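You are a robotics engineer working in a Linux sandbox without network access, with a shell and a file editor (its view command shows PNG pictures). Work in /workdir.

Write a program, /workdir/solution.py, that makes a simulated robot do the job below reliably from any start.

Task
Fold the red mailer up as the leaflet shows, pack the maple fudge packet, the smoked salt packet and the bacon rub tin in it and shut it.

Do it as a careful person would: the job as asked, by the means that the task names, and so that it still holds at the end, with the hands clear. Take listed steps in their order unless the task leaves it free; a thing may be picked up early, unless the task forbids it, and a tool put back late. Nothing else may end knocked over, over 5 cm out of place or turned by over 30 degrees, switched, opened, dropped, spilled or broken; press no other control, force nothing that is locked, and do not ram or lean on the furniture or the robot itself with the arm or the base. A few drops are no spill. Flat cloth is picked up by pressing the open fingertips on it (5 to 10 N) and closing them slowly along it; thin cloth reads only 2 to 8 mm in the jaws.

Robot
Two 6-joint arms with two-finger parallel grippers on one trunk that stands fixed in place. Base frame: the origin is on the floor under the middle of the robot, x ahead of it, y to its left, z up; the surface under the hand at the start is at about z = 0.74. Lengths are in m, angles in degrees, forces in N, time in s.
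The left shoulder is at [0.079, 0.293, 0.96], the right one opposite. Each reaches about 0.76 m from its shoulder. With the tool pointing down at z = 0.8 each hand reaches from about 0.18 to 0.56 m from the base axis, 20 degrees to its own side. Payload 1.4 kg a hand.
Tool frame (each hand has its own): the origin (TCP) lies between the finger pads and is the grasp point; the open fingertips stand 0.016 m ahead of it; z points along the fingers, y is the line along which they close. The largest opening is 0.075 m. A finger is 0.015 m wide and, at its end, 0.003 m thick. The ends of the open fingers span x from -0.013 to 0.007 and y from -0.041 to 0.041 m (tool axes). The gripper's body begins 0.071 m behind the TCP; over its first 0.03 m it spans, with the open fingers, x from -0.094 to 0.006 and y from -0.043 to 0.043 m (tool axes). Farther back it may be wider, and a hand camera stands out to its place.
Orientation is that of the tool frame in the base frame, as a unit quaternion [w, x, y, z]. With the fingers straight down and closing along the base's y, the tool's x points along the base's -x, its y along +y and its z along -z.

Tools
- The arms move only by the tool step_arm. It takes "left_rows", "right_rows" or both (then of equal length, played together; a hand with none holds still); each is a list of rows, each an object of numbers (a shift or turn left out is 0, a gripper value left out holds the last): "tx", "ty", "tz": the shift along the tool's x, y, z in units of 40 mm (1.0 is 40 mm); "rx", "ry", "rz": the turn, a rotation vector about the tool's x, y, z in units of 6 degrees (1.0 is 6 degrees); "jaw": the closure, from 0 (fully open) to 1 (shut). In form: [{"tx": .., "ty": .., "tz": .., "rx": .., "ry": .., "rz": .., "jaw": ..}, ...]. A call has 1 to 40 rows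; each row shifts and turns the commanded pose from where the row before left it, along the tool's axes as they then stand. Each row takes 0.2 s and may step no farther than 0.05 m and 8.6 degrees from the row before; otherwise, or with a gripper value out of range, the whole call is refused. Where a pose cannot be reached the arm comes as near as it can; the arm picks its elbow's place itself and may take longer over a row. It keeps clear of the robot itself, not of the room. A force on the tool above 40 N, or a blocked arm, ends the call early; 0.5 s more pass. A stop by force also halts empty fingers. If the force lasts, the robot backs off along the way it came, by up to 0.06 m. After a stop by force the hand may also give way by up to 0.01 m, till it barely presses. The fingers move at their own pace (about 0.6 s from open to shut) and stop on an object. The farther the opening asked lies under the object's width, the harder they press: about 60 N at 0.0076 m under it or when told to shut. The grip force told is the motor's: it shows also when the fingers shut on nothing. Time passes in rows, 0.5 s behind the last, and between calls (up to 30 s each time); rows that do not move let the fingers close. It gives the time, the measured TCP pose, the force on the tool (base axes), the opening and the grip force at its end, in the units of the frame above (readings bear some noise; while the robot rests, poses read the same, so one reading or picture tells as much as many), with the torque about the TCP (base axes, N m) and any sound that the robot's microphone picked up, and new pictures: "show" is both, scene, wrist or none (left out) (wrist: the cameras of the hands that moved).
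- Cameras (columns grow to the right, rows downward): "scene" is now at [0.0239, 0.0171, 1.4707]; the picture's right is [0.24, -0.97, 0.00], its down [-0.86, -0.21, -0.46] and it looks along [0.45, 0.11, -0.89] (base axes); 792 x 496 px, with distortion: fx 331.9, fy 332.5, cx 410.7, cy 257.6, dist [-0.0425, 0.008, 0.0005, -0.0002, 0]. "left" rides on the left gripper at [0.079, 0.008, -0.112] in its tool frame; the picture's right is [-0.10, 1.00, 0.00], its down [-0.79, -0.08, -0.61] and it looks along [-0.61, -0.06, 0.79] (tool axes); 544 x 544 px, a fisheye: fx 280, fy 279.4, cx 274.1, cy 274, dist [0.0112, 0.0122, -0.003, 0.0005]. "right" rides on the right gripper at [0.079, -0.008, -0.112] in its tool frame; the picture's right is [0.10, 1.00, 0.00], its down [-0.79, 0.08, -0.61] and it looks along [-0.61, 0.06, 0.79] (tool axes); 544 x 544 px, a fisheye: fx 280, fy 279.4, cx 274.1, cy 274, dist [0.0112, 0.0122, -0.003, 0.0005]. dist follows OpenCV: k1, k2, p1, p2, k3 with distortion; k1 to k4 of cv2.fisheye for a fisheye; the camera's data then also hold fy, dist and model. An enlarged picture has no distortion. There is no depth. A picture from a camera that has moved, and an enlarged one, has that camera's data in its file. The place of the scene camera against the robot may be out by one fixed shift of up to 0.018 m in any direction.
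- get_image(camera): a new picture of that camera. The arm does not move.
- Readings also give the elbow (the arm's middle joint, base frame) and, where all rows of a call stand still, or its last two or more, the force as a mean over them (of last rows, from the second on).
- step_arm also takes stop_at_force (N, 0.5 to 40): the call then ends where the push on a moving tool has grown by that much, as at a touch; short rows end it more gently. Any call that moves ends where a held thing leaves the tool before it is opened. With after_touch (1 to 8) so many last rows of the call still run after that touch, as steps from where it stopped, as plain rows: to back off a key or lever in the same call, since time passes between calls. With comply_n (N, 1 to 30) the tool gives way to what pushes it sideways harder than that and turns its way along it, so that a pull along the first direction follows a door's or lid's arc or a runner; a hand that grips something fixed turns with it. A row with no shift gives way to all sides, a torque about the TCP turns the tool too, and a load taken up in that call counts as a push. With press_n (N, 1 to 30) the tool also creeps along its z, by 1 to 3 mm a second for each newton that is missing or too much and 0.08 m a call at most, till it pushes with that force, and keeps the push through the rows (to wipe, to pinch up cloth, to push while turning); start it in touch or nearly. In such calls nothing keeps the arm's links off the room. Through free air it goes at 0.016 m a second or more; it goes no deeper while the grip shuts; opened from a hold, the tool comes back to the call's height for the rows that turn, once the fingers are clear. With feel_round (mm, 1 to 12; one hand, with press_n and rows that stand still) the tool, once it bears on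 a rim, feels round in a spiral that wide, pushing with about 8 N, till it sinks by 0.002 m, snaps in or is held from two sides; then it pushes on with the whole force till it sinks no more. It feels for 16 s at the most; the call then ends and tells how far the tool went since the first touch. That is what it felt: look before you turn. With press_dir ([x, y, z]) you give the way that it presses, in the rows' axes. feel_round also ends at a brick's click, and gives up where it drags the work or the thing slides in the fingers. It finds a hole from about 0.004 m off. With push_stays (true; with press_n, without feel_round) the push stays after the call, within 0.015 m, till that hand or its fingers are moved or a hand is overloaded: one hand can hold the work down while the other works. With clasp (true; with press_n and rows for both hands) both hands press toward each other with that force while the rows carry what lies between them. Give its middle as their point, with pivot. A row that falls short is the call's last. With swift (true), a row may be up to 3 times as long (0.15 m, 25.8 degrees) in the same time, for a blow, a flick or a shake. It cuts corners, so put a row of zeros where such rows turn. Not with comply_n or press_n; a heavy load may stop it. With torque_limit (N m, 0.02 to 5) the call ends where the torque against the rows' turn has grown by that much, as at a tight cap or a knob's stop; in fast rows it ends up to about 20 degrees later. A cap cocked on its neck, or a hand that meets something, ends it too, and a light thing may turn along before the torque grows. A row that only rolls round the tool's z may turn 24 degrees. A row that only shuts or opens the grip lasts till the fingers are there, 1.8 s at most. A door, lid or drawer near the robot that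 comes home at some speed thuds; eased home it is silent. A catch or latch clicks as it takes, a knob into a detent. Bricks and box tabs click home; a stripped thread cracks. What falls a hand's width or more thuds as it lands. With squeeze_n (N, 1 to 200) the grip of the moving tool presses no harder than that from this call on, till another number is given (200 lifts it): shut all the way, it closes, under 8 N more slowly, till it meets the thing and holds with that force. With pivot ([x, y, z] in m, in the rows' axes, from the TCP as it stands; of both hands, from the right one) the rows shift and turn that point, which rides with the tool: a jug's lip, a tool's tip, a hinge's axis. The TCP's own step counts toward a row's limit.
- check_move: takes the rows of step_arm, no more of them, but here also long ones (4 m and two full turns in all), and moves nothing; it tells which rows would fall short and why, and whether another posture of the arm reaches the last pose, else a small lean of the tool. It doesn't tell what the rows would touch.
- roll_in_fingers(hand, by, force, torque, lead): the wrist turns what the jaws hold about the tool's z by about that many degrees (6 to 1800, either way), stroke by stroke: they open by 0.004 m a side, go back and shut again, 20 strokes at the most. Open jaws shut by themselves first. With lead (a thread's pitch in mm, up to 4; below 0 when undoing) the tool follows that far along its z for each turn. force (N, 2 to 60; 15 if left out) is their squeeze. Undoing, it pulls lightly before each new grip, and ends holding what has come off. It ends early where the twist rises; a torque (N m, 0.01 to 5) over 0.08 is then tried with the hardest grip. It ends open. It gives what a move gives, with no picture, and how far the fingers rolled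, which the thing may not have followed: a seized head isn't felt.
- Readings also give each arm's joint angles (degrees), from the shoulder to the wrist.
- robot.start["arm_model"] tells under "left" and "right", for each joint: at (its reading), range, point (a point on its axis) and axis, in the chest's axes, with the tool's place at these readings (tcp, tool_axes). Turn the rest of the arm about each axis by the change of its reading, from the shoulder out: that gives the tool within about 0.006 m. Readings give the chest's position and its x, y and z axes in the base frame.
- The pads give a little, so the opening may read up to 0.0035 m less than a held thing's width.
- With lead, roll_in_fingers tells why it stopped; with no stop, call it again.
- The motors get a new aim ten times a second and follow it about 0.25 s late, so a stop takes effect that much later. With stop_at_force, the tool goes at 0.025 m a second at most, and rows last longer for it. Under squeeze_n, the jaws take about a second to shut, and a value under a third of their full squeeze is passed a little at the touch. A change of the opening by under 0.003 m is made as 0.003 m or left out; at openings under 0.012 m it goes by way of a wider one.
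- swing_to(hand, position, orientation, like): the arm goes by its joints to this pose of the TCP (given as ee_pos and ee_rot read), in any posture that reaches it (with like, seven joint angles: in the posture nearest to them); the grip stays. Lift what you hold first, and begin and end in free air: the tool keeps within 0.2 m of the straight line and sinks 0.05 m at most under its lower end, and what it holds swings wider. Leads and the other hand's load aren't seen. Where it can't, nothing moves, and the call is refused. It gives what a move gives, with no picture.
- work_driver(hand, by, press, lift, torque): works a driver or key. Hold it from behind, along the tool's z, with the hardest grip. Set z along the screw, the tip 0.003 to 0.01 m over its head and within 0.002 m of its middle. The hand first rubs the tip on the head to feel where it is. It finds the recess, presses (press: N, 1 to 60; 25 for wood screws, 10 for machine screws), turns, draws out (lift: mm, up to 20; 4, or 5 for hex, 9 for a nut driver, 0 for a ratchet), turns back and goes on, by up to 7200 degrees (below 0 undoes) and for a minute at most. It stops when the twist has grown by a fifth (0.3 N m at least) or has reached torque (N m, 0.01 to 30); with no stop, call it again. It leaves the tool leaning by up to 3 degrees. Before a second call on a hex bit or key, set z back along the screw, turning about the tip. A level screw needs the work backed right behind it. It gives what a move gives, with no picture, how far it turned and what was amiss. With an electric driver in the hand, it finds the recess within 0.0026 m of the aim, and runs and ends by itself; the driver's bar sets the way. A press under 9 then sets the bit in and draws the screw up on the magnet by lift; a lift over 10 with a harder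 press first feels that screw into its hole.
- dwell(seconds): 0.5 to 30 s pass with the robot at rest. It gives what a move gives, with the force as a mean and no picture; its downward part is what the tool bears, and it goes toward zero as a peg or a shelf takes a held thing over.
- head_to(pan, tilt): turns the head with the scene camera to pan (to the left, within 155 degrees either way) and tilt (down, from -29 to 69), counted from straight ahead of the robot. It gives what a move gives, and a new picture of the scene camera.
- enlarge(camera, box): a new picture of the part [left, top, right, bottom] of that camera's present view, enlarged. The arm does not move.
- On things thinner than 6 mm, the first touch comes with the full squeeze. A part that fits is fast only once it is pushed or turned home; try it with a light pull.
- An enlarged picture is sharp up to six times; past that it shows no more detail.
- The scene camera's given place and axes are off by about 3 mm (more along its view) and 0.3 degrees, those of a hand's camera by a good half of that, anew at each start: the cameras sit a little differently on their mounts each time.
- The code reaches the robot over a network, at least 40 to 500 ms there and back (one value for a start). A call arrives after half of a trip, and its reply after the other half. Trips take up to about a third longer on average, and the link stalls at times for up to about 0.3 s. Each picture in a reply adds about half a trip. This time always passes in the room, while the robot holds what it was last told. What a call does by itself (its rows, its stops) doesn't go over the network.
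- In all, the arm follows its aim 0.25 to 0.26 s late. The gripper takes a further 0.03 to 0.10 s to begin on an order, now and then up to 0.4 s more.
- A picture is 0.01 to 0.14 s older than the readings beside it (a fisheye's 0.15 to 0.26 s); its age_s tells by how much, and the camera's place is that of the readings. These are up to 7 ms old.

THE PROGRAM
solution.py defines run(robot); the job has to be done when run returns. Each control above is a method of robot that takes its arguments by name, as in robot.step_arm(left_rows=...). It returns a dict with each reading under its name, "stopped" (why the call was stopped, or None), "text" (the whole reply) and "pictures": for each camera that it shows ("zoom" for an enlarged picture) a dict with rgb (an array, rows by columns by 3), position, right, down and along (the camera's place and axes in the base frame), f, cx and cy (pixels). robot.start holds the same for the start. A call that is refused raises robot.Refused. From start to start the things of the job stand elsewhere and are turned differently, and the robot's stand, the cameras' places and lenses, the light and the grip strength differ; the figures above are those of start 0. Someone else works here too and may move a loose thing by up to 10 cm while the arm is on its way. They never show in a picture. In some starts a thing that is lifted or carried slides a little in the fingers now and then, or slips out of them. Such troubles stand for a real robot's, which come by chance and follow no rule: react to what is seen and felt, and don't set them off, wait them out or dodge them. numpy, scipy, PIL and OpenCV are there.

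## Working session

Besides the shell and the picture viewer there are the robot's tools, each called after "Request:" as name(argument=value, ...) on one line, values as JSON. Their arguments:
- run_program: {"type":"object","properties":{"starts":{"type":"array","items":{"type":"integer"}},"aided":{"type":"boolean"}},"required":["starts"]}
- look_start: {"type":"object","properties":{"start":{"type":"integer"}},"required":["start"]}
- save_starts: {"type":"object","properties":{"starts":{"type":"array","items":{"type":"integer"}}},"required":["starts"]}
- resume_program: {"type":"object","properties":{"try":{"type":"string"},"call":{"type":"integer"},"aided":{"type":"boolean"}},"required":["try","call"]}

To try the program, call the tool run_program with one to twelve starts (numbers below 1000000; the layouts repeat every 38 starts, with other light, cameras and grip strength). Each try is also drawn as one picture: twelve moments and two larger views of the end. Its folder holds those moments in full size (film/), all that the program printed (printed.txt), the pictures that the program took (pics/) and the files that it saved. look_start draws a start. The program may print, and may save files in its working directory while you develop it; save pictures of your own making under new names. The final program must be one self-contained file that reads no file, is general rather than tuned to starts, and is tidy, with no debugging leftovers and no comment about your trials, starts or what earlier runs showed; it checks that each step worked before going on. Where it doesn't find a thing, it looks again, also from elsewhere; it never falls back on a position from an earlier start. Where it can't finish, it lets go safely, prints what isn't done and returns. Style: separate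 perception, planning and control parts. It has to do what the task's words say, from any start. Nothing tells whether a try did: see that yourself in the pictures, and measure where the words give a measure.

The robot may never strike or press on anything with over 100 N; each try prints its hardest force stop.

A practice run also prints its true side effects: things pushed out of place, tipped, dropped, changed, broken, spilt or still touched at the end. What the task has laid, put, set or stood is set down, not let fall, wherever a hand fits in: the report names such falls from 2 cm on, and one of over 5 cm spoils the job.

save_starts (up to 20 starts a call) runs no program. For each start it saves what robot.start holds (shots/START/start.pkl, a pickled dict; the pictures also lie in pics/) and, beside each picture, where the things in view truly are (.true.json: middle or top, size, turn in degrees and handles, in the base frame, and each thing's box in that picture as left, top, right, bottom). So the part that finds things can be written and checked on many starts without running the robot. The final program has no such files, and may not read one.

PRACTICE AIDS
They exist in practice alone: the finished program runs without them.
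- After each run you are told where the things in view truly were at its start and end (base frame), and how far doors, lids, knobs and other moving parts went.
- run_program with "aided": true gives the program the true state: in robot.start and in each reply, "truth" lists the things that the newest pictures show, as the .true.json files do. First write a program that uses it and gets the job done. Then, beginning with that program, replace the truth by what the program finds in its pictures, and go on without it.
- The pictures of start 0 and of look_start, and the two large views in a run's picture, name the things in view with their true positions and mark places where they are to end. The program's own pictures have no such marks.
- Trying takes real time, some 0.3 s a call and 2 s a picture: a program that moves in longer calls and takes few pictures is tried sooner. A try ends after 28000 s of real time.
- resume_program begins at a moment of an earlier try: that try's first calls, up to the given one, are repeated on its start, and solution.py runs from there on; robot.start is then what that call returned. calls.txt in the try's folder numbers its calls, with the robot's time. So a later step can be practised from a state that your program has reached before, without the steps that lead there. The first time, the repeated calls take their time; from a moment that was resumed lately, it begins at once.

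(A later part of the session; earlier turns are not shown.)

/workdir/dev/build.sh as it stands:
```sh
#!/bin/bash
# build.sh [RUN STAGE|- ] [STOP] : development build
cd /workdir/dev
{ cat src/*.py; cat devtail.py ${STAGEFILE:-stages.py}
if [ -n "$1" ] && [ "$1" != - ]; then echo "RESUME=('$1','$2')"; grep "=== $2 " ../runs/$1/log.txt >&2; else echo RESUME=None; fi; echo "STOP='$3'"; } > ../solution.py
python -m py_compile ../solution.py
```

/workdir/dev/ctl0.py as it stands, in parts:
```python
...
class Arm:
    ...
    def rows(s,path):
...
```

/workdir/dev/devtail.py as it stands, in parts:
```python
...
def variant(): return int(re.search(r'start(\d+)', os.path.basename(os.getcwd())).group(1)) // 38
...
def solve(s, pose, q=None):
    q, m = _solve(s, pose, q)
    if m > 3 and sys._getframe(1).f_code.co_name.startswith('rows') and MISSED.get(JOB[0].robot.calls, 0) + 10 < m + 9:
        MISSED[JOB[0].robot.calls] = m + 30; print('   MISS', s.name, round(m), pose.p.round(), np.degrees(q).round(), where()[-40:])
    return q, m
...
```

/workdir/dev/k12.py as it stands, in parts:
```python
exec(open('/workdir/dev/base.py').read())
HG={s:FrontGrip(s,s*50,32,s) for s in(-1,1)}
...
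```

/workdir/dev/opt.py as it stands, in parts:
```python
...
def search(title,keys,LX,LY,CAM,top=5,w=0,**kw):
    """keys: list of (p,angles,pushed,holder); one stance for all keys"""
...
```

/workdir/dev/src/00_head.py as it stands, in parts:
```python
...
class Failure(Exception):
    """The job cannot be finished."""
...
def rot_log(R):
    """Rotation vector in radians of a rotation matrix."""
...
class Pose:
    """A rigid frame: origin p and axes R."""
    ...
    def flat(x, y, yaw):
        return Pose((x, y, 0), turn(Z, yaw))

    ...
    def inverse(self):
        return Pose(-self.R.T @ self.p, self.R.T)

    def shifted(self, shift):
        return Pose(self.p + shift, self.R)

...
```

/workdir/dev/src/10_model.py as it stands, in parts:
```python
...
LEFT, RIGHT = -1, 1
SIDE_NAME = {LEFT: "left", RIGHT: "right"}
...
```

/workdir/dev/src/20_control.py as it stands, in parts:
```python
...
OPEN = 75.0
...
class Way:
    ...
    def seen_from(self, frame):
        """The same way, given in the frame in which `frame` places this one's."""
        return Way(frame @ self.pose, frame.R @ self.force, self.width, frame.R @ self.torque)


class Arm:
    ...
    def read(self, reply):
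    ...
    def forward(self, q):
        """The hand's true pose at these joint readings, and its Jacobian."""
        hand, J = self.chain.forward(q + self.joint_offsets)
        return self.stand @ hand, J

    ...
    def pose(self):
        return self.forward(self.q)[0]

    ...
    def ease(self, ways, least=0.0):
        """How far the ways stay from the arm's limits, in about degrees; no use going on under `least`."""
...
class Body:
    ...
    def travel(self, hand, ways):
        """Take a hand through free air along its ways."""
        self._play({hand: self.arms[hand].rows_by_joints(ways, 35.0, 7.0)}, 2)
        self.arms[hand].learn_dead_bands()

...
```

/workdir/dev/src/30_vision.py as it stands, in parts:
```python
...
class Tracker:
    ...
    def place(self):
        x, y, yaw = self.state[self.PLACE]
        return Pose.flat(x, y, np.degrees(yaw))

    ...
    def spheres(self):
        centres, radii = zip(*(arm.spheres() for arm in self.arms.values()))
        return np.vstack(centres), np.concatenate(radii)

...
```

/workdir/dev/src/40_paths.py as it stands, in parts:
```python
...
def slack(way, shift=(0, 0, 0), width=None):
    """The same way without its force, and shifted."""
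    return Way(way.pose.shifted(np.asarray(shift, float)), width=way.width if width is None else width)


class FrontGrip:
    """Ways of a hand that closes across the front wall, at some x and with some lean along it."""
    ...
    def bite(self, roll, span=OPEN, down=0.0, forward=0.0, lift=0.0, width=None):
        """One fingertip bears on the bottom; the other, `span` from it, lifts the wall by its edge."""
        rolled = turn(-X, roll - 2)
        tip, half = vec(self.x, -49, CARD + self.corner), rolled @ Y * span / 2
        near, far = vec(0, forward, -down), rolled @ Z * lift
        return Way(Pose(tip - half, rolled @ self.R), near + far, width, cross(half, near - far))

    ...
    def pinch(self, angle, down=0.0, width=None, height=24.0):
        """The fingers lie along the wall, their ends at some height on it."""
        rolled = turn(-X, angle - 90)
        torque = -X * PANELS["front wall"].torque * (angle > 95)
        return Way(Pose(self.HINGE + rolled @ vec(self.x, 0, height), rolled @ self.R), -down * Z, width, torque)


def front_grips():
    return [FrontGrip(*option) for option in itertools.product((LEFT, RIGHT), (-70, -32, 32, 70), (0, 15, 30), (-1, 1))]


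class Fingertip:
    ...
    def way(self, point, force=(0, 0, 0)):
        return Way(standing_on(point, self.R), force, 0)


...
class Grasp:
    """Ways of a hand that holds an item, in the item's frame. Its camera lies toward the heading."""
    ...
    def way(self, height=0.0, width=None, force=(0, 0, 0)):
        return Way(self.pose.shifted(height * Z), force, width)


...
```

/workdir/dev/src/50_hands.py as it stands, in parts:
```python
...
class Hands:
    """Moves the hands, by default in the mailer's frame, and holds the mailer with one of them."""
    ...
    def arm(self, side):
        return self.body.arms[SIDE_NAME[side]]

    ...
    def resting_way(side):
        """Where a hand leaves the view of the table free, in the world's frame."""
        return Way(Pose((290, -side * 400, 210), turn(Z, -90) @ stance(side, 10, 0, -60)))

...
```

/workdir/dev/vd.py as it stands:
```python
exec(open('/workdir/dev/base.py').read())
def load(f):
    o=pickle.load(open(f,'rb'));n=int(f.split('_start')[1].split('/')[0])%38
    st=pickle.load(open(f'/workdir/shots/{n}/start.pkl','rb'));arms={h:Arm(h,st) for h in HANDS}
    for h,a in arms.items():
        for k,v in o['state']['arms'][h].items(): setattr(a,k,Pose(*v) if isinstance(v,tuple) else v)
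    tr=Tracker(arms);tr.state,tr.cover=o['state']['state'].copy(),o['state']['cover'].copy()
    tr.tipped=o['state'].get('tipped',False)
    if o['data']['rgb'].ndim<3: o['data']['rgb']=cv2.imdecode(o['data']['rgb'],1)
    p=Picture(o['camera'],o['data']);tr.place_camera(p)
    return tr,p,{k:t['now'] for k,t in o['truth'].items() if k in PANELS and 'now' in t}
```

View /workdir/view/a.png

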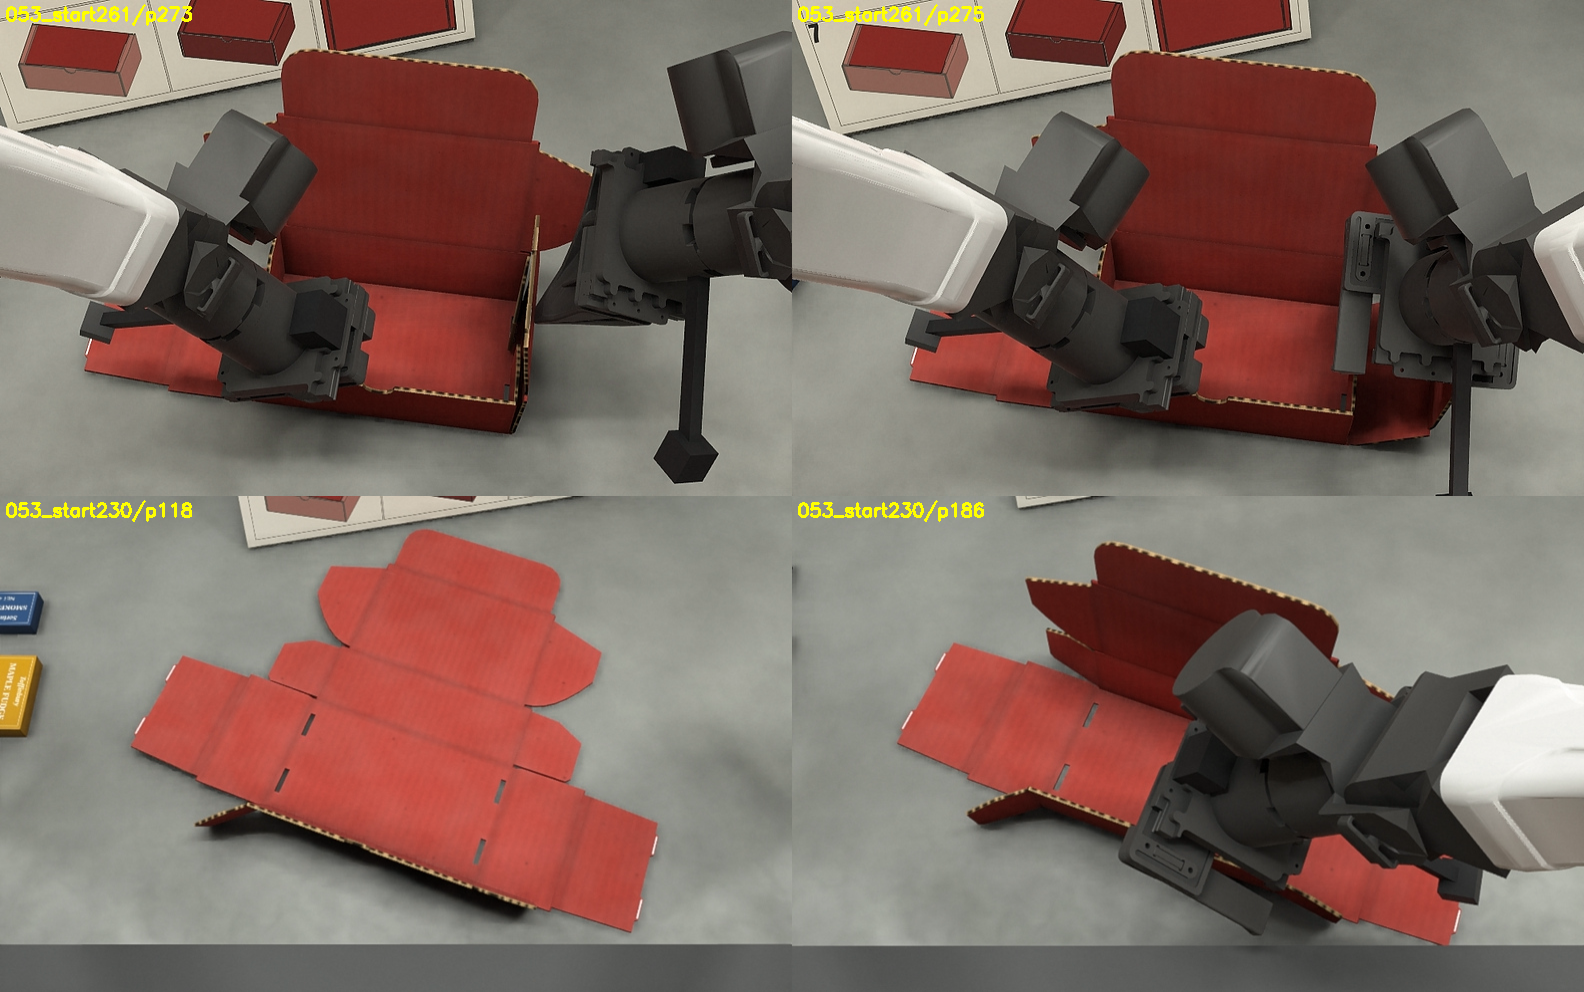

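```bash
cd /workdir/dev; grep -h "out of reach\|bite grip\|STOPPED" ../runs/053_start{266,155,173,169}/log.txt | cut -c1-200 | sed 's/hand out of reach, approached as far as the arm can//' | head -30; cat > k16.py <<'E'
exec(open('/workdir/dev/vd.py').read())
tr,p,T=load('/workdir/runs/053_start230/p186.pkl')
a=tr.arms['right'] if hasattr(tr,'arms') else None
g=FrontGrip(RIGHT,50,32,RIGHT);print(tr.place.p,tr.place.yaw,a.stand.p,np.degrees(a.joint_offsets))
for h in (95,80,70,60,50,40,24):
    w=slack(g.pinch(90,height=h),-10*Y,72).seen_from(tr.place);q=a.solve(w.pose)[0]
    off,st=a.joint_offsets,a.stand;a.joint_offsets,a.stand=np.zeros(6),Pose()
    c,r=a.spheres(q,72,upper_arm=False);a.joint_offsets,a.stand=off,st
    d=np.hypot(*np.maximum(c[:,[0,2]]-a.STAND_CORNER,0).T)-r;i=d.argmin();print(h,d.min().round(),i,c[i],r[i],round(a.ease([w],-99)))
E
python k16.py; sed -n 1,400p src/30_vision.py | sed -n '/^class Tracker/,$p'
```

```text
[56 91s] bite grip -1 70 ease 8
   TEXT 59 left : row 4 (row 4: the arm would meet the robot's body; short by 0.011 m and 1.0 degrees)
[67 106s] bite grip -1 70 ease 7
   TEXT 70 left : row 3 (row 3: the arm would meet the robot's body; short by 0.009 m and 0.0 degrees)
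[78 122s] bite grip -1 70 ease 7
   TEXT 81 left : row 3 (row 3: the arm would meet the robot's body; short by 0.011 m and 0.0 degrees)
[89 138s] bite grip -1 70 ease 7
   TEXT 92 left : row 3 (row 3: the arm would meet the robot's body; short by 0.011 m and 0.0 degrees)
[100 154s] bite grip -1 70 ease 7
   TEXT 103 left : row 3 (row 3: the arm would meet the robot's body; short by 0.01 m and 0.0 degrees)
[111 170s] bite grip -1 70 ease 7
   TEXT 114 left : row 3 (row 3: the arm would meet the robot's body; short by 0.008 m and 0.0 degrees)
[52 91s] bite grip 1 -70 ease -10
[61 108s] bite grip 1 -70 ease -1
[72 126s] bite grip 1 -70 ease 21
   TEXT 92 right : row 12 (row 12: the arm would meet the robot's body; short by 0.008 m and 1.0 degrees)
[100 187s] bite grip 1 -70 ease 13
   TEXT 105 right : row 10 (row 10: the arm would meet the robot's body; short by 0.003 m and 1.0 degrees)
[113 208s] bite grip 1 -70 ease 13
   TEXT 118 right : row 11 (row 11: the arm would meet the robot's body; short by 0.01 m and 2.0 degrees)
[126 228s] bite grip 1 -70 ease 13
   TEXT 131 right : row 10 (row 10: the arm would meet the robot's body; short by 0.004 m and 1.0 degrees)
[46 107s] bite grip -1 -70 ease 1
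[55 124s] bite grip 1 -32 ease 8
   TEXT 60 right : row 12 (row 12: the arm would meet the robot's body; short by 0.008 m and 1.0 degrees)
[68 147s] bite grip 1 -70 ease 9
   STOPPED 73 fold_front_wall>raise_front_wall>move>move stopped in row 17 (right hand): the arm was blocked (hand on something [-0.1, 0.0, 0.3] [-1.6, -0.3, 3.2]
[80 169s] bite grip 1 -70 ease 9
   STOPPED 85 fold_front_wall>raise_front_wall>move>move stopped in row 18 (right hand): the arm was blocked (hand on something [-1.0, 0.6, 0.3] [-1.7, -2.0, 3.7]
[92 192s] bite grip 1 -70 ease 11
[316.6  -6.1   0. ] -111.04307503337022 [-0.4 -1.6 -1.9] [-1.1 -0.3  0.8 -0.7 -2.   1.3]
95 16.0 13 [184.1 -37.9 167.7] 21.0 6
80 13.0 27 [ 186.5 -165.8  156. ] 24.0 4
70 13.0 27 [ 186.5 -165.7  145.9] 24.0 4
60 13.0 27 [ 186.5 -165.6  135.8] 24.0 4
50 13.0 27 [ 186.5 -165.5  125.7] 24.0 4
40 13.0 27 [ 186.5 -165.5  115.5] 24.0 3
24 12.0 27 [ 186.5 -165.3   99.3] 24.0 2
class Tracker:
    """One estimate of the mailer's place and creases and of the errors of cameras and arms.

    The state holds, in millimetres and radians: the mailer's x, y and yaw; its crease angles;
    the scene camera's error; for each arm the offsets of its joints, of its stand and of its
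    camera; and the play in the joints of the arm that took the newest picture. While the back
    wall is only slightly bent, the mailer may be tipped: it then rests on its lid.
    """

    PLACE, SCENE, PLAY = slice(0, 3), slice(19, 25), slice(61, 67)
    CREASE = {name: 3 + i for i, name in enumerate(CREASES)}
    JOINTS = {"left": slice(25, 31), "right": slice(43, 49)}
    STAND = {"left": slice(31, 37), "right": slice(49, 55)}
    MOUNT = {"left": slice(37, 43), "right": slice(55, 61)}
    PLAY_SPREAD = np.radians(0.12)
    STAND_PIVOT = vec(400, 0, 0)
    ENOUGH = 0.55

    def __init__(self, arms):
        self.arms = arms
        arm = np.r_[[np.radians(1.8)] * 6, [1.5] * 3, [0.004] * 3, [1.2] * 3, [0.003] * 3]
        spread = np.r_[100, 100, 1, [0.01] * len(CREASES), [9] * 3, [0.006] * 3, arm, arm, [self.PLAY_SPREAD] * 6]
        self.state, self.cover, self.tipped = np.zeros(len(spread)), np.diag(spread ** 2), False

    @property
    def place(self):
        x, y, yaw = self.state[self.PLACE]
        return Pose.flat(x, y, np.degrees(yaw))

    @property
    def angles(self):
        return {name: float(np.degrees(self.state[i])) for name, i in self.CREASE.items()}

    def spread(self, crease):
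        return float(np.degrees(np.sqrt(self.cover[self.CREASE[crease], self.CREASE[crease]])))

    def panel_places(self, angles=None, place=None):
        motions, place = fold(angles or self.angles), place or self.place
        if self.tipped:
            place = place @ motions["back wall"].inverse()
        return {name: place @ motion for name, motion in motions.items()}

    def steady(self, creases):
        """The panels that stay in their places when these creases bend."""
        if self.tipped and "back wall" in creases:
            return [name for name in PANELS if hangs_on(name, ["back wall"])]
        return [name for name in PANELS if not hangs_on(name, creases)]

    def snapshot(self):
        return self.state.copy(), self.cover.copy(), self.tipped

    def restore(self, snapshot):
        self.state, self.cover, self.tipped = snapshot[0].copy(), snapshot[1].copy(), snapshot[2]

    def spheres(self):
        centres, radii = zip(*(arm.spheres() for arm in self.arms.values()))
        return np.vstack(centres), np.concatenate(radii)

    def _forget(self, index, value, spread):
        self.cover[index, :] = self.cover[:, index] = 0
        self.state[index], self.cover[index, index] = value, spread ** 2

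    def expect_place(self, place, shift, swing):
        for i, (value, spread) in enumerate(zip((*place.p[:2], np.radians(place.yaw)),
                                                (shift, shift, np.radians(swing)))):
            self._forget(i, value, spread)

    def expect_angle(self, crease, angle, spread):
        self._forget(self.CREASE[crease], np.radians(angle), np.radians(spread))

    def loosen(self, shift=2.0, swing=1.0, bend=1.0):
        """Allow for small motions since the last picture."""
        self.cover[:19, :19] += np.diag(np.r_[shift, shift, np.radians(swing), [np.radians(bend)] * 16] ** 2)

    def place_camera(self, picture):
        """Set the picture's camera, and the arms, to where the estimate has them."""
        for hand, arm in self.arms.items():
            arm.joint_offsets = self.state[self.JOINTS[hand]].copy()
            arm.stand = Pose(self.STAND_PIVOT).nudged(self.state[self.STAND[hand]]) @ Pose(-self.STAND_PIVOT)
        if picture.camera == "scene":
            picture.pose = picture.given.nudged(self.state[self.SCENE])
        else:
            arm = self.arms[picture.camera]
            mount = arm.reading.inverse() @ picture.given @ Pose().nudged(self.state[self.MOUNT[arm.name]])
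            picture.pose = arm.forward(arm.q + self.state[self.PLAY])[0] @ mount

    def _jacobian(self, picture, edges, places):
        """How each edge point's offset in the picture changes with the state."""
        g, points = edges.gradient, edges.points
        H = np.zeros((len(points), len(self.state)))

        def about(pivot):
            return cross(points - pivot, g)

        H[:, :2], H[:, 2] = g[:, :2], about(self.place.p)[:, 2]
        carried = {name: edges.panel == name for name in PANELS}
        for name in CREASES[::-1]:
            panel, place = PANELS[name], places[name]
            moved = carried[name] - float(self.tipped and name == "back wall")
            H[:, self.CREASE[name]] = about(place(panel.hinge)) @ (place.R @ panel.axis) * moved
            carried[panel.parent] = carried[panel.parent] | carried[name]
        if picture.camera == "scene":
            H[:, self.SCENE] = -np.c_[g, about(picture.pose.p)]
            return H
        hand, arm = picture.camera, self.arms[picture.camera]
        _, pivots, axes = arm.chain.links(arm.q + arm.joint_offsets)
        H[:, self.JOINTS[hand]] = H[:, self.PLAY] = -np.stack([about(p) @ a for p, a in zip(pivots, axes)], 1)
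        H[:, self.STAND[hand]] = -np.c_[g, about(self.STAND_PIVOT)]
        H[:, self.MOUNT[hand]] = -np.c_[g @ picture.pose.R, about(picture.pose.p) @ picture.pose.R]
        return H

    def scan(self, picture, crease, span, spread):
        """Try a crease's angles over a span; take the one that the picture supports, if any does."""
        angles, spheres = self.angles, self.spheres()
        self.place_camera(picture)
        tries = steps(*span, 4)
        support = [Edges(picture, self.panel_places({**angles, crease: angle}), spheres).support(picture)
                   for angle in tries]
        doubt = 2.5 * np.log1p(((tries - angles[crease]) / spread) ** 2)
        self.expect_angle(crease, tries[np.argmax(support - doubt)], 4)

    def fit(self, picture, names=PANELS):
        """Fit the estimate to some panels in a picture, unless that shows too few of their edges."""
        for index in range(self.PLAY.start, self.PLAY.stop):
            self._forget(index, 0.0, self.PLAY_SPREAD)
        prior, information = self.state.copy(), np.linalg.inv(self.cover)
        spheres, share = self.spheres(), 0.0
        for trust in (2.5, 1.6, 1.0, 0.5, 0.25, 0.1, 0.0):
            self.place_camera(picture)
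            places = self.panel_places()
            edges = Edges(picture, places, spheres, names)
            if edges.distinct.sum() < 30:
                share = 0.0
                break
            H, noise = self._jacobian(picture, edges, places), edges.noise
            reach = np.clip(trust * np.sqrt(np.sum(H @ self.cover * H, 1)) + 2.5 * noise, 2, 50)
            offsets, found = edges.find(picture, reach)
            step = np.zeros(len(prior))
            for width in (1.0, 0.7, 0.5, 0.35, 0.3):
                misfit = (offsets - H @ step) / np.maximum(width * reach, noise)
                weight = found / (1 + misfit ** 2) ** 2 / (3 * noise) ** 2
                posterior = information + (H.T * weight) @ H
                step = np.linalg.solve(posterior, H.T @ (weight * offsets) + information @ (prior - self.state))
            self.state = self.state + step
            share = float(np.mean((found & (np.abs(offsets - H @ step) < 2 * noise))[edges.distinct]))
        if share > self.ENOUGH:
            self.cover = np.linalg.inv(posterior)
        else:
            self.state = prior
        self.state[self.PLAY] = 0
        self.place_camera(picture)
        self.share = share  #dev
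        return share > self.ENOUGH

    def measure(self, picture, creases):
        """Fit the mailer's place, and the angles of these creases however far they are off."""
        before, fits = self.snapshot(), []
        may_rock = "back wall" in creases and self.angles["back wall"] < 60 and self.angles["front wall"] > 60
        for tipped in (False, True) if may_rock else (self.tipped,):
            self.restore(before)
            self.tipped = tipped
            if self.fit(picture, self.steady(creases)):
                for crease in creases:
                    self.scan(picture, crease, (-20 * (crease != "back wall"), 132), 8)
                if creases:
                    self.fit(picture)
                fits.append((Edges(picture, self.panel_places(), self.spheres()).support(picture), self.snapshot()))
        self.restore(max(fits, key=lambda fit: fit[0])[1] if fits else before)
        self.place_camera(picture)
        self.fits = [round(fit[0]) for fit in fits]  #dev
        return bool(fits)
```

```bash
cd /workdir/dev; cat > st_probe.py <<'E'
NOTES=False
LID_BACK=-20;STROKE=True;CLOSING=(1,1)
def probe(J):
    rng=np.random.default_rng(variant());out=[]
    for side in (LEFT,RIGHT): J.body.travel(SIDE_NAME[side],[Hands.resting_way(side)])
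    grips=front_grips()+[J.MAIN_GRIP]+list(J.HOLDING_GRIPS.values())*6
    def row(a,b):
        t=Pose(-16*Z);c=(a@t).inverse()@b@t
        return dict(zip(("tx","ty","tz","rx","ry","rz"),np.r_[c.p/40,np.degrees(rot_log(c.R))/6].tolist()))
    while len(out)<220:
        kind=rng.integers(5)
        if kind<4:
            g=grips[rng.integers(len(grips))];side=g.side
            w=[g.bite(0,width=OPEN),g.bite(28,66,width=66),g.pinch(90,0,OPEN,rng.uniform(20,100)),g.pinch(rng.uniform(100,146),0,2)][kind]
            w=w.seen_from(Pose.flat(rng.uniform(270,400),rng.uniform(-200,200),-100+rng.normal()*30))
        else:
            side=rng.choice([LEFT,RIGHT]);w=Grasp(side,0,rng.uniform(-20,44)).way(rng.uniform(0,90),66).seen_from(Pose.flat(rng.uniform(230,380),rng.uniform(-350,350),rng.uniform(0,360)))
        a=J.hands.arm(side);q,m=a.solve(w.pose)
        if m>.3: continue
        c,r=a.spheres(q,OPEN,upper_arm=False);d=(np.hypot(*np.maximum(c[:,[0,2]]-a.STAND_CORNER,0).T)-r).min()
        if not -5<d<55 or np.abs(np.degrees(q[4])-90)>75: continue
        q1,m=a.solve(w.pose.shifted(70*X+50*Z),q)
        if m>3: continue
        poses=[a.aim]+[a.chain.forward(a.aim_q+(q1-a.aim_q)*s)[0] for s in (.25,.5,.75,1)]+[w.pose]
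        try: t=J.robot._r.check_move(**{a.name+'_rows':[row(u,v) for u,v in zip(poses,poses[1:])]})['text']
        except J.robot.Refused as e: t='REFUSED '+str(e)
        out.append((a.name,q,w.pose.p,w.pose.R,d,t))
        if len(out)<4: print(round(d),t[:400])
    pickle.dump(out,open('probe.pkl','wb'));raise Failure('done')
STAGES=[('probe',probe)]
E
STAGEFILE=st_probe.py ./build.sh
```

```text
(no output)
```

Request:
run_program(starts=[17,55,93,131])

```text
start 17: the program ran to its end; ended at 29 s after 222 calls; force stops 0; side effects: none; picture: runs/054_start17/film.png
truly, at the start (base frame, m): red mailer middle [0.456, 0.002, 0.741], turned -93.0 degrees; maple fudge packet middle [0.568, 0.217, 0.749], turned 133.0 degrees; red mailer inside top [0.46, 0.002, 0.743], turned -93.0 degrees; smoked salt packet middle [0.448, 0.338, 0.749], turned -59.0 degrees; bacon rub tin middle [0.681, -0.278, 0.749], turned 152.0 degrees; red mailer right front ear middle [0.364, -0.114, 0.741], turned to -0.0 degrees (shut 90.0, open 0.0); red mailer left front ear middle [0.375, 0.126, 0.741], turned to -0.0 degrees (shut 90.0, open 0.0); red mailer left inner wall middle [0.465, 0.201, 0.741], turned to 0.0 degrees (shut 90.0, open 0.0); red mailer left wall top middle [0.464, 0.167, 0.741], turned to 0.0 degrees (shut 90.0, open 0.0); red mailer front wall middle [0.369, 0.006, 0.741], turned to 0.0 degrees (shut 90.0, open 0.0); red mailer right outer wall middle [0.45, -0.128, 0.741], turned to -0.0 degrees (shut 90.0, open 0.0); red mailer right wall top middle [0.449, -0.163, 0.741], turned to 0.0 degrees (shut 90.0, open 0.0); red mailer left outer wall middle [0.462, 0.132, 0.741], turned to -0.0 degrees (shut 90.0, open 0.0);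 red mailer right inner wall middle [0.447, -0.197, 0.741], turned to 0.0 degrees (shut 90.0, open 0.0); red mailer right back ear middle [0.537, -0.122, 0.741], turned to 0.0 degrees (shut 90.0, open 0.0); red mailer left back ear middle [0.548, 0.118, 0.741], turned to 0.0 degrees (shut 90.0, open 0.0)
truly, at the end (base frame, m): red mailer middle [0.456, 0.002, 0.741], turned -93.0 degrees; maple fudge packet middle [0.568, 0.217, 0.749], turned 133.0 degrees; red mailer inside top [0.46, 0.002, 0.743], turned -93.0 degrees; smoked salt packet middle [0.448, 0.338, 0.749], turned -59.0 degrees; bacon rub tin middle [0.681, -0.278, 0.749], turned 152.0 degrees; copper coil middle [0.379, 0.619, 0.757], turned -90.0 degrees; large drip ring middle [0.379, -0.624, 0.746], turned -90.0 degrees; coil rest middle [0.379, 0.619, 0.747], turned -90.0 degrees; red mailer right inner wall middle [0.447, -0.197, 0.741], turned to 0.0 degrees (shut 90.0, open 0.0); red mailer left inner wall middle [0.465, 0.201, 0.741], turned to 0.0 degrees (shut 90.0, open 0.0); red mailer left front ear middle [0.375, 0.126, 0.741], turned to -0.0 degrees (shut 90.0, open 0.0); red mailer left wall top middle [0.464, 0.167, 0.741], turned to 0.0 degrees (shut 90.0, open 0.0); red mailer right wall top middle [0.449, -0.163, 0.741], turned to 0.0 degrees (shut 90.0, open 0.0); red mailer right front ear middle [0.364, -0.114, 0.741], turned to -0.0 degrees (shut 90.0, open 0.0); red mailer left outer wall middle [0.462, 0.132, 0.741], turned to -0.0 degrees (shut 90.0, open 0.0); red mailer right outer wall middle [0.45, -0.128, 0.741], turned to -0.0 degrees (shut 90.0, open 0.0)
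truly, parts that move: red mailer right front ear turns from 90 (shut) to 0 (open) degrees: -0 at the start, -0 to -0 on the way, -0 at the end; red mailer left front ear turns from 90 (shut) to 0 (open) degrees: -0 at the start, -0 to -0 on the way, -0 at the end; red mailer left inner wall turns from 90 (shut) to 0 (open) degrees: 0 at the start, 0 to 0 on the way, 0 at the end; red mailer left wall top turns from 90 (shut) to 0 (open) degrees: 0 at the start, 0 to 0 on the way, 0 at the end; red mailer front wall turns from 90 (shut) to 0 (open) degrees: 0 at the start, 0 to 0 on the way, 0 at the end; red mailer right outer wall turns from 90 (shut) to 0 (open) degrees: -0 at the start, -0 to -0 on the way, -0 at the end; red mailer right wall top turns from 90 (shut) to 0 (open) degrees: 0 at the start, 0 to 0 on the way, 0 at the end; red mailer left outer wall turns from 90 (shut) to 0 (open) degrees: -0 at the start, -0 to -0 on the way, -0 at the end

start 55: the program ran to its end; ended at 61 s after 222 calls; force stops 0; side effects: none; picture: runs/054_start55/film.png
truly, at the start (base frame, m): red mailer middle [0.456, 0.002, 0.741], turned -93.0 degrees; maple fudge packet middle [0.568, 0.217, 0.749], turned 133.0 degrees; red mailer inside top [0.46, 0.002, 0.743], turned -93.0 degrees; smoked salt packet middle [0.449, 0.338, 0.749], turned -59.0 degrees; bacon rub tin middle [0.681, -0.279, 0.749], turned 152.0 degrees; red mailer right front ear middle [0.364, -0.114, 0.741], turned to -0.0 degrees (shut 90.0, open 0.0); red mailer front wall middle [0.369, 0.006, 0.741], turned to 0.0 degrees (shut 90.0, open 0.0); red mailer right outer wall middle [0.45, -0.128, 0.741], turned to -0.0 degrees (shut 90.0, open 0.0); red mailer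 right wall top middle [0.449, -0.163, 0.741], turned to 0.0 degrees (shut 90.0, open 0.0); copper coil middle [0.379, 0.619, 0.757], turned -90.0 degrees; red mailer right inner wall middle [0.447, -0.197, 0.741], turned to 0.0 degrees (shut 90.0, open 0.0); coil rest middle [0.379, 0.619, 0.747], turned -90.0 degrees; red mailer right back ear middle [0.537, -0.122, 0.741], turned to 0.0 degrees (shut 90.0, open 0.0); red mailer left front ear middle [0.375, 0.126, 0.741], turned to -0.0 degrees (shut 90.0, open 0.0); red mailer back wall middle [0.544, -0.002, 0.741], turned to -0.0 degrees (shut 90.0, open 0.0); red mailer left outer wall middle [0.462, 0.132, 0.741], turned to -0.0 degrees (shut 90.0, open 0.0)
truly, at the end (base frame, m): red mailer middle [0.456, 0.002, 0.741], turned -93.0 degrees; maple fudge packet middle [0.568, 0.217, 0.749], turned 133.0 degrees; red mailer inside top [0.46, 0.002, 0.743], turned -93.0 degrees; smoked salt packet middle [0.449, 0.338, 0.749], turned -59.0 degrees; bacon rub tin middle [0.681, -0.279, 0.749], turned 152.0 degrees; copper coil middle [0.379, 0.619, 0.757], turned -90.0 degrees; large drip ring middle [0.379, -0.624, 0.746], turned -90.0 degrees; coil rest middle [0.379, 0.619, 0.747], turned -90.0 degrees; red mailer left inner wall middle [0.466, 0.201, 0.741], turned to 0.0 degrees (shut 90.0, open 0.0); red mailer right inner wall middle [0.447, -0.197, 0.741], turned to 0.0 degrees (shut 90.0, open 0.0); red mailer left front ear middle [0.375, 0.126, 0.741], turned to -0.0 degrees (shut 90.0, open 0.0); red mailer left wall top middle [0.464, 0.167, 0.741], turned to 0.0 degrees (shut 90.0, open 0.0); red mailer right wall top middle [0.449, -0.163, 0.741], turned to 0.0 degrees (shut 90.0, open 0.0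); red mailer right front ear middle [0.364, -0.114, 0.741], turned to -0.0 degrees (shut 90.0, open 0.0); red mailer left outer wall middle [0.462, 0.132, 0.741], turned to -0.0 degrees (shut 90.0, open 0.0); red mailer right outer wall middle [0.45, -0.128, 0.741], turned to -0.0 degrees (shut 90.0, open 0.0)
truly, parts that move: red mailer right front ear turns from 90 (shut) to 0 (open) degrees: -0 at the start, -0 to -0 on the way, -0 at the end; red mailer front wall turns from 90 (shut) to 0 (open) degrees: 0 at the start, 0 to 0 on the way, 0 at the end; red mailer right outer wall turns from 90 (shut) to 0 (open) degrees: -0 at the start, -0 to -0 on the way, -0 at the end; red mailer right wall top turns from 90 (shut) to 0 (open) degrees: 0 at the start, 0 to 0 on the way, 0 at the end; red mailer right inner wall turns from 90 (shut) to 0 (open) degrees: 0 at the start, 0 to 0 on the way, 0 at the end; red mailer right back ear turns from 90 (shut) to 0 (open) degrees: 0 at the start, 0 to 0 on the way, 0 at the end; red mailer left front ear turns from 90 (shut) to 0 (open) degrees: -0 at the start, -0 to -0 on the way, -0 at the end; red mailer back wall turns from 90 (shut) to 0 (open) degrees: -0 at the start, -0 to -0 on the way, -0 at the end

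start 93: the program ran to its end; ended at 94 s after 222 calls; force stops 0; side effects: none; picture: runs/054_start93/film.png
truly, at the start (base frame, m): red mailer middle [0.456, 0.002, 0.741], turned -93.0 degrees; maple fudge packet middle [0.568, 0.217, 0.749], turned 133.0 degrees; red mailer inside top [0.46, 0.002, 0.743], turned -93.0 degrees; smoked salt packet middle [0.448, 0.338, 0.749], turned -59.0 degrees; bacon rub tin middle [0.681, -0.278, 0.749], turned 152.0 degrees; red mailer right front ear middle [0.364, -0.114, 0.741], turned to -0.0 degrees (shut 90.0, open 0.0); red mailer front wall middle [0.369, 0.006, 0.741], turned to 0.0 degrees (shut 90.0, open 0.0); red mailer right outer wall middle [0.45, -0.128, 0.741], turned to -0.0 degrees (shut 90.0, open 0.0); red mailer left front ear middle [0.375, 0.126, 0.741], turned to -0.0 degrees (shut 90.0, open 0.0); red mailer right wall top middle [0.449, -0.163, 0.741], turned to 0.0 degrees (shut 90.0, open 0.0); red mailer right inner wall middle [0.447, -0.197, 0.741], turned to 0.0 degrees (shut 90.0, open 0.0); red mailer left inner wall middle [0.465, 0.201, 0.741], turned to 0.0 degrees (shut 90.0, open 0.0); red mailer left wall top middle [0.464, 0.167, 0.741], turned to 0.0 degrees (shut 90.0, open 0.0); red mailer left outer wall middle [0.462, 0.132, 0.741], turned to -0.0 degrees (shut 90.0, open 0.0); red mailer right back ear middle [0.537, -0.122, 0.741], turned to 0.0 degrees (shut 90.0, open 0.0); red mailer back wall middle [0.544, -0.002, 0.741], turned to -0.0 degrees (shut 90.0, open 0.0)
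truly, at the end (base frame, m): red mailer middle [0.456, 0.002, 0.741], turned -93.0 degrees; maple fudge packet middle [0.568, 0.217, 0.749], turned 133.0 degrees; red mailer inside top [0.46, 0.002, 0.743], turned -93.0 degrees; smoked salt packet middle [0.448, 0.338, 0.749], turned -59.0 degrees; bacon rub tin middle [0.681, -0.278, 0.749], turned 152.0 degrees; copper coil middle [0.379, 0.619, 0.757], turned -90.0 degrees; large drip ring middle [0.379, -0.624, 0.746], turned -90.0 degrees; coil rest middle [0.379, 0.619, 0.747], turned -90.0 degrees; red mailer left inner wall middle [0.465, 0.201, 0.741], turned to 0.0 degrees (shut 90.0, open 0.0); red mailer right inner wall middle [0.447, -0.197, 0.741], turned to 0.0 degrees (shut 90.0, open 0.0); red mailer left front ear middle [0.375, 0.126, 0.741], turned to -0.0 degrees (shut 90.0, open 0.0); red mailer left wall top middle [0.464, 0.167, 0.741], turned to 0.0 degrees (shut 90.0, open 0.0); red mailer right wall top middle [0.449, -0.163, 0.741], turned to 0.0 degrees (shut 90.0, open 0.0); red mailer right front ear middle [0.364, -0.114, 0.741], turned to -0.0 degrees (shut 90.0, open 0.0); red mailer left outer wall middle [0.462, 0.132, 0.741], turned to -0.0 degrees (shut 90.0, open 0.0); red mailer right outer wall middle [0.45, -0.128, 0.741], turned to -0.0 degrees (shut 90.0, open 0.0)
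truly, parts that move: red mailer right front ear turns from 90 (shut) to 0 (open) degrees: -0 at the start, -0 to -0 on the way, -0 at the end; red mailer front wall turns from 90 (shut) to 0 (open) degrees: 0 at the start, 0 to 0 on the way, 0 at the end; red mailer right outer wall turns from 90 (shut) to 0 (open) degrees: -0 at the start, -0 to -0 on the way, -0 at the end; red mailer left front ear turns from 90 (shut) to 0 (open) degrees: -0 at the start, -0 to -0 on the way, -0 at the end; red mailer right wall top turns from 90 (shut) to 0 (open) degrees: 0 at the start, 0 to 0 on the way, 0 at the end; red mailer right inner wall turns from 90 (shut) to 0 (open) degrees: 0 at the start, 0 to 0 on the way, 0 at the end; red mailer left inner wall turns from 90 (shut) to 0 (open) degrees: 0 at the start, 0 to 0 on the way, 0 at the end; red mailer left wall top turns from 90 (shut) to 0 (open) degrees: 0 at the start, 0 to 0 on the way, 0 at the end

start 131: the program ran to its end; ended at 78 s after 222 calls; force stops 0; side effects: none; picture: runs/054_start131/film.png
truly, at the start (base frame, m): red mailer middle [0.456, 0.002, 0.741], turned -93.0 degrees; maple fudge packet middle [0.568, 0.217, 0.749], turned 133.0 degrees; red mailer inside top [0.46, 0.002, 0.743], turned -93.0 degrees; smoked salt packet middle [0.449, 0.338, 0.749], turned -59.0 degrees; bacon rub tin middle [0.681, -0.279, 0.749], turned 152.0 degrees; red mailer left front ear middle [0.375, 0.126, 0.741], turned to -0.0 degrees (shut 90.0, open 0.0); red mailer right front ear middle [0.364, -0.114, 0.741], turned to -0.0 degrees (shut 90.0, open 0.0); red mailer left wall top middle [0.464, 0.167, 0.741], turned to 0.0 degrees (shut 90.0, open 0.0); red mailer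 left outer wall middle [0.462, 0.132, 0.741], turned to -0.0 degrees (shut 90.0, open 0.0); red mailer left inner wall middle [0.466, 0.201, 0.741], turned to 0.0 degrees (shut 90.0, open 0.0); red mailer front wall middle [0.369, 0.006, 0.741], turned to 0.0 degrees (shut 90.0, open 0.0); red mailer right outer wall middle [0.45, -0.128, 0.741], turned to -0.0 degrees (shut 90.0, open 0.0); red mailer right wall top middle [0.449, -0.163, 0.741], turned to 0.0 degrees (shut 90.0, open 0.0); red mailer right inner wall middle [0.447, -0.197, 0.741], turned to 0.0 degrees (shut 90.0, open 0.0); red mailer left back ear middle [0.548, 0.118, 0.741], turned to 0.0 degrees (shut 90.0, open 0.0); red mailer right back ear middle [0.537, -0.122, 0.741], turned to 0.0 degrees (shut 90.0, open 0.0)
truly, at the end (base frame, m): red mailer middle [0.456, 0.002, 0.741], turned -93.0 degrees; maple fudge packet middle [0.568, 0.217, 0.749], turned 133.0 degrees; red mailer inside top [0.46, 0.002, 0.743], turned -93.0 degrees; smoked salt packet middle [0.449, 0.338, 0.749], turned -59.0 degrees; bacon rub tin middle [0.681, -0.279, 0.749], turned 152.0 degrees; copper coil middle [0.379, 0.619, 0.757], turned -90.0 degrees; large drip ring middle [0.379, -0.624, 0.746], turned -90.0 degrees; coil rest middle [0.379, 0.619, 0.747], turned -90.0 degrees; red mailer right inner wall middle [0.447, -0.197, 0.741], turned to 0.0 degrees (shut 90.0, open 0.0); red mailer left inner wall middle [0.466, 0.201, 0.741], turned to 0.0 degrees (shut 90.0, open 0.0); red mailer left front ear middle [0.375, 0.126, 0.741], turned to -0.0 degrees (shut 90.0, open 0.0); red mailer left wall top middle [0.464, 0.167, 0.741], turned to 0.0 degrees (shut 90.0, open 0.0); red mailer right wall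 top middle [0.449, -0.163, 0.741], turned to 0.0 degrees (shut 90.0, open 0.0); red mailer right front ear middle [0.364, -0.114, 0.741], turned to -0.0 degrees (shut 90.0, open 0.0); red mailer left outer wall middle [0.462, 0.132, 0.741], turned to -0.0 degrees (shut 90.0, open 0.0); red mailer right outer wall middle [0.45, -0.128, 0.741], turned to -0.0 degrees (shut 90.0, open 0.0)
truly, parts that move: red mailer left front ear turns from 90 (shut) to 0 (open) degrees: -0 at the start, -0 to -0 on the way, -0 at the end; red mailer right front ear turns from 90 (shut) to 0 (open) degrees: -0 at the start, -0 to -0 on the way, -0 at the end; red mailer left wall top turns from 90 (shut) to 0 (open) degrees: 0 at the start, 0 to 0 on the way, 0 at the end; red mailer left outer wall turns from 90 (shut) to 0 (open) degrees: -0 at the start, -0 to -0 on the way, -0 at the end; red mailer left inner wall turns from 90 (shut) to 0 (open) degrees: 0 at the start, 0 to 0 on the way, 0 at the end; red mailer front wall turns from 90 (shut) to 0 (open) degrees: 0 at the start, 0 to 0 on the way, 0 at the end; red mailer right outer wall turns from 90 (shut) to 0 (open) degrees: -0 at the start, -0 to -0 on the way, -0 at the end; red mailer right wall top turns from 90 (shut) to 0 (open) degrees: 0 at the start, 0 to 0 on the way, 0 at the end
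```

```bash
cd /workdir/dev; head -8 ../runs/054_start17/log.txt | cut -c1-330; cat > k17.py <<'E'
exec(open('/workdir/dev/base.py').read())
import re,collections
D=[];C=collections.Counter()
for f in glob.glob('/workdir/runs/054*/probe.pkl'):
    for n,q,p,R,d,t in pickle.load(open(f,'rb')):
        k=re.sub(r'[-0-9.]+','N',t)[:150];C[k]+=1;D.append((n,q,p,R,d,t))
for k,v in C.most_common(8): print(v,k.replace('\n','|'))
pickle.dump(D,open('probe_all.pkl','wb'))
E
python k17.py
```

```text
8 right hand would fall short: row 5 (row 5: the arm would meet the robot's body; short by 0.009 m and 0.0 degrees; no clear posture reaches the last pose from here; it does with the tool turned by [-13.0, 4.0, 7.0] degrees about the base axes)
21 every row is in reach
32 every row is in reach
FAILURE done
[2 7s]   end real 92 cpu 5: 
792 every row is in reach
50 left hand would fall short: row N (row N: the arm would meet the robot's body; short by N m and N degrees; no clear posture reaches the last pose from
38 right hand would fall short: row N (row N: the arm would meet the robot's body; short by N m and N degrees; no clear posture reaches the last pose fro
```

```bash
cd /workdir/dev; cat > k17.py <<'E'
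exec(open('/workdir/dev/base.py').read())
import re
D=pickle.load(open('probe_all.pkl','rb'));rows=[]
for n,q,p,R,d,t in D:
    a=ARMS[n];c,r=a.spheres(q,OPEN,upper_arm=False);dd=np.hypot(*np.maximum(c[:,[0,2]]-a.STAND_CORNER,0).T)-r;i=dd.argmin()
    m=re.search(r'row (\d): the arm would meet the robot.s body; short by ([\d.]+)',t)
    rows.append((d,i,*c[i],float(m.group(2))*1000 if m else 0,int(m.group(1)) if m else 0))
A=np.array(rows)
for i in sorted(set(A[:,1].astype(int))):
    B=A[A[:,1]==i];F=B[B[:,5]>0];O=B[B[:,5]==0]
    print(i,len(B),'fail',len(F),'max d fail',F[:,0].max().round() if len(F) else None,'min d ok',np.sort(O[:,0])[:4].round())
F=A[A[:,5]>0];F=F[np.argsort(-F[:,0])];print(F[:25].round())
E
python k17.py
```

```text
0 34 fail 1 max d fail -1.0 min d ok [ 5. 14. 16. 23.]
1 40 fail 4 max d fail 7.0 min d ok [ 7.  7.  9. 10.]
2 13 fail 0 max d fail None min d ok [27. 29. 32. 32.]
3 5 fail 2 max d fail 5.0 min d ok [-2.  2. 41.]
4 8 fail 0 max d fail None min d ok [ 6. 14. 14. 22.]
5 82 fail 14 max d fail 8.0 min d ok [-3.  7.  8.  8.]
6 2 fail 0 max d fail None min d ok [14. 31.]
7 118 fail 22 max d fail 7.0 min d ok [-4.  2.  6.  8.]
8 25 fail 0 max d fail None min d ok [ 6. 10. 18. 23.]
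9 32 fail 2 max d fail 3.0 min d ok [ 6. 11. 12. 14.]
10 10 fail 0 max d fail None min d ok [ 4. 10. 13. 14.]
11 7 fail 0 max d fail None min d ok [23. 30. 36. 40.]
12 19 fail 0 max d fail None min d ok [12. 17. 18. 18.]
13 87 fail 12 max d fail 9.0 min d ok [-0.  0.  8.  9.]
15 98 fail 16 max d fail 8.0 min d ok [0. 1. 7. 8.]
20 3 fail 0 max d fail None min d ok [19. 22. 44.]
27 297 fail 15 max d fail 12.0 min d ok [-4. -4. -4. -4.]
[[  12.   27.  121. -215.  189.    4.    5.]
 [   9.   13.  180.  222.  104.    5.    5.]
 [   9.   27.  183.  -33.   76.    4.    5.]
 [   8.    5.  179.  -64.   97.    4.    5.]
 [   8.   15.  180. -115.  109.    9.    5.]
 [   8.   15.  179.  -60.  110.   12.    5.]
 [   8.    5.  179.  -85.   74.    4.    5.]
 [   8.   27.  182.  -27.   85.    9.    5.]
 [   7.   15.  178.   41.  110.    9.    5.]
 [   7.    5.  178.   45.   78.    7.    5.]
 [   7.   13.  178.  209.  114.    7.    5.]
 [   7.    7.  178.  -54.  109.    5.    5.]
 [   7.   27.  181.  115.   89.    8.    5.]
 [   7.   13.  178.  208.   78.   11.    5.]
 [   7.    7.  178.  -78.   93.   12.    5.]
 [   7.    1.  169. -131.   53.    8.    5.]
 [   6.   15.  178.  -92.  109.    4.    5.]
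 [   6.    7.  178.  -11.  108.    5.    5.]
 [   6.   27.  180.   15.  149.    8.    5.]
 [   6.   15.  177.   48.  108.   13.    5.]
 [   6.    7.  177.   57.  127.    8.    5.]
 [   6.    5.  177.  152.   74.    4.    5.]
 [   5.    7.  176.   33.  110.   13.    5.]
 [   5.    5.  176.   89.  127.    8.    5.]
 [   5.    7.  177.   56.  109.   11.    5.]]
```

```bash
cd /workdir/runs; grep -v journey 053_start173/log.txt | cut -c1-150 | head -32; sed -n 70,75p 053_start173/calls.txt | cut -c1-400; echo; grep -v journey 053_start169/log.txt | cut -c1-170 | head -24
```

```text
=== survey call 5
[6 8s]   measured fw~2 | at[ 301.  177. -122.    0.]
[6 8s] raise the front wall
[10 8s] clear the table
[10 8s] park maple fudge packet [231. 353.   0.] 132 -> [464. 436.   0.] 130
[24 36s] clear the table
[32 78s] clear the table
[32 78s] park bacon rub tin [ 404. -290.    0.] 0 -> [ 428. -344.    0.] 90
[46 107s] bite grip -1 -70 ease 1
[51 124s]   measured fw~-0 | at[ 319.  152. -122.    0.]
[51 124s] raise the front wall
[55 124s] bite grip 1 -32 ease 8
[59 136s] bite 0.2
   TEXT 60 right hand out of reach, approached as far as the arm can: row 12 (row 12: the arm would meet the robot's body; short by 0.008 m and 1.0 de
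While trying to raise the front wall: the right hand fell short
[64 147s]   measured fw~-0 | 
[64 147s] raise the front wall
[68 147s] bite grip 1 -70 ease 9
[72 158s] bite 0.1
   STOPPED 73 fold_front_wall>raise_front_wall>move>move stopped in row 17 (right hand): the arm was blocked (hand on something [-0.1, 0.0, 0.3] [-1.6
While trying to raise the front wall: stopped in row 17 (right hand): the arm was blocked (hand on something outside); the commanded pose is now the m
[76 169s]   measured fw~0 | at[ 319.  148. -122.    0.]
[76 169s] raise the front wall
[80 169s] bite grip 1 -70 ease 9
[84 180s] bite 0.2
   STOPPED 85 fold_front_wall>raise_front_wall>move>move stopped in row 18 (right hand): the arm was blocked (hand on something [-1.0, 0.6, 0.3] [-1.7
While trying to raise the front wall: stopped in row 18 (right hand): the arm was blocked (hand on something outside); the commanded pose is now the m
[88 192s]   measured fw~-0 | at[ 319.  144. -121.    0.]
[88 192s] raise the front wall
[92 192s] bite grip 1 -70 ease 11
[96 203s] bite 0.1
   STOPPED 97 fold_front_wall>raise_front_wall>move>move stopped in row 18 (right hand): the arm was blocked (hand on something [0.2, -0.1, 0.8] [-0.8
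70 155.4 s get_image
71 157.8 s step_arm
72 158.0 s get_image
73 162.2 s step_arm
74 164.1 s step_arm
75 169.0 s step_arm

=== survey call 5
[6 9s]   measured fw~-2 | at[456.   2. -93.   0.]
[6 9s] raise the front wall
[10 9s] clear the table
[10 9s] park maple fudge packet [570. 214.   0.] 133 -> [356. 376.   0.] 130
[24 41s] bite grip 1 70 ease 19
[28 51s] bite -0.4
[35 69s] bite 6.8
[43 92s] bite 18.3
   STOPPED 45 fold_front_wall>raise_front_wall>move>move stopped in row 5 (right hand): the force on the tool passed its limit  [-0.2, 0.4, 0.3] [-1.7, -0.6, 4.0]
While trying to raise the front wall: stopped in row 5 (right hand): the force on the tool passed its limit at 40 N (the readings are from after the stop); the commanded 
[48 106s]   measured fw~19 | fw=19 at[466.   1. -94.   0.]
[48 106s] raise the front wall
[52 106s] bite grip 1 70 ease 10
[56 118s] bite 18.8
   STOPPED 60 fold_front_wall>raise_front_wall>move>move stopped in row 15 (right hand): the held thing left the tool; the comm [-0.3, 0.5, -0.3] [-2.1, -0.5, 1.1]
While trying to raise the front wall: stopped in row 15 (right hand): the held thing left the tool; the commanded pose is now the measured one
   fit 63 scene 0.0 fold_front_wall>measured
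   fit 64 scene 0.12 fold_front_wall>measured
   fit 65 scene 0.04 fold_front_wall>measured
While trying to raise the front wall: the mailer is not to be seen
   fit 66 scene 0.0 fold_front_wall>measured
   fit 67 scene 0.12 fold_front_wall>measured
   fit 68 scene 0.05 fold_front_wall>measured
```

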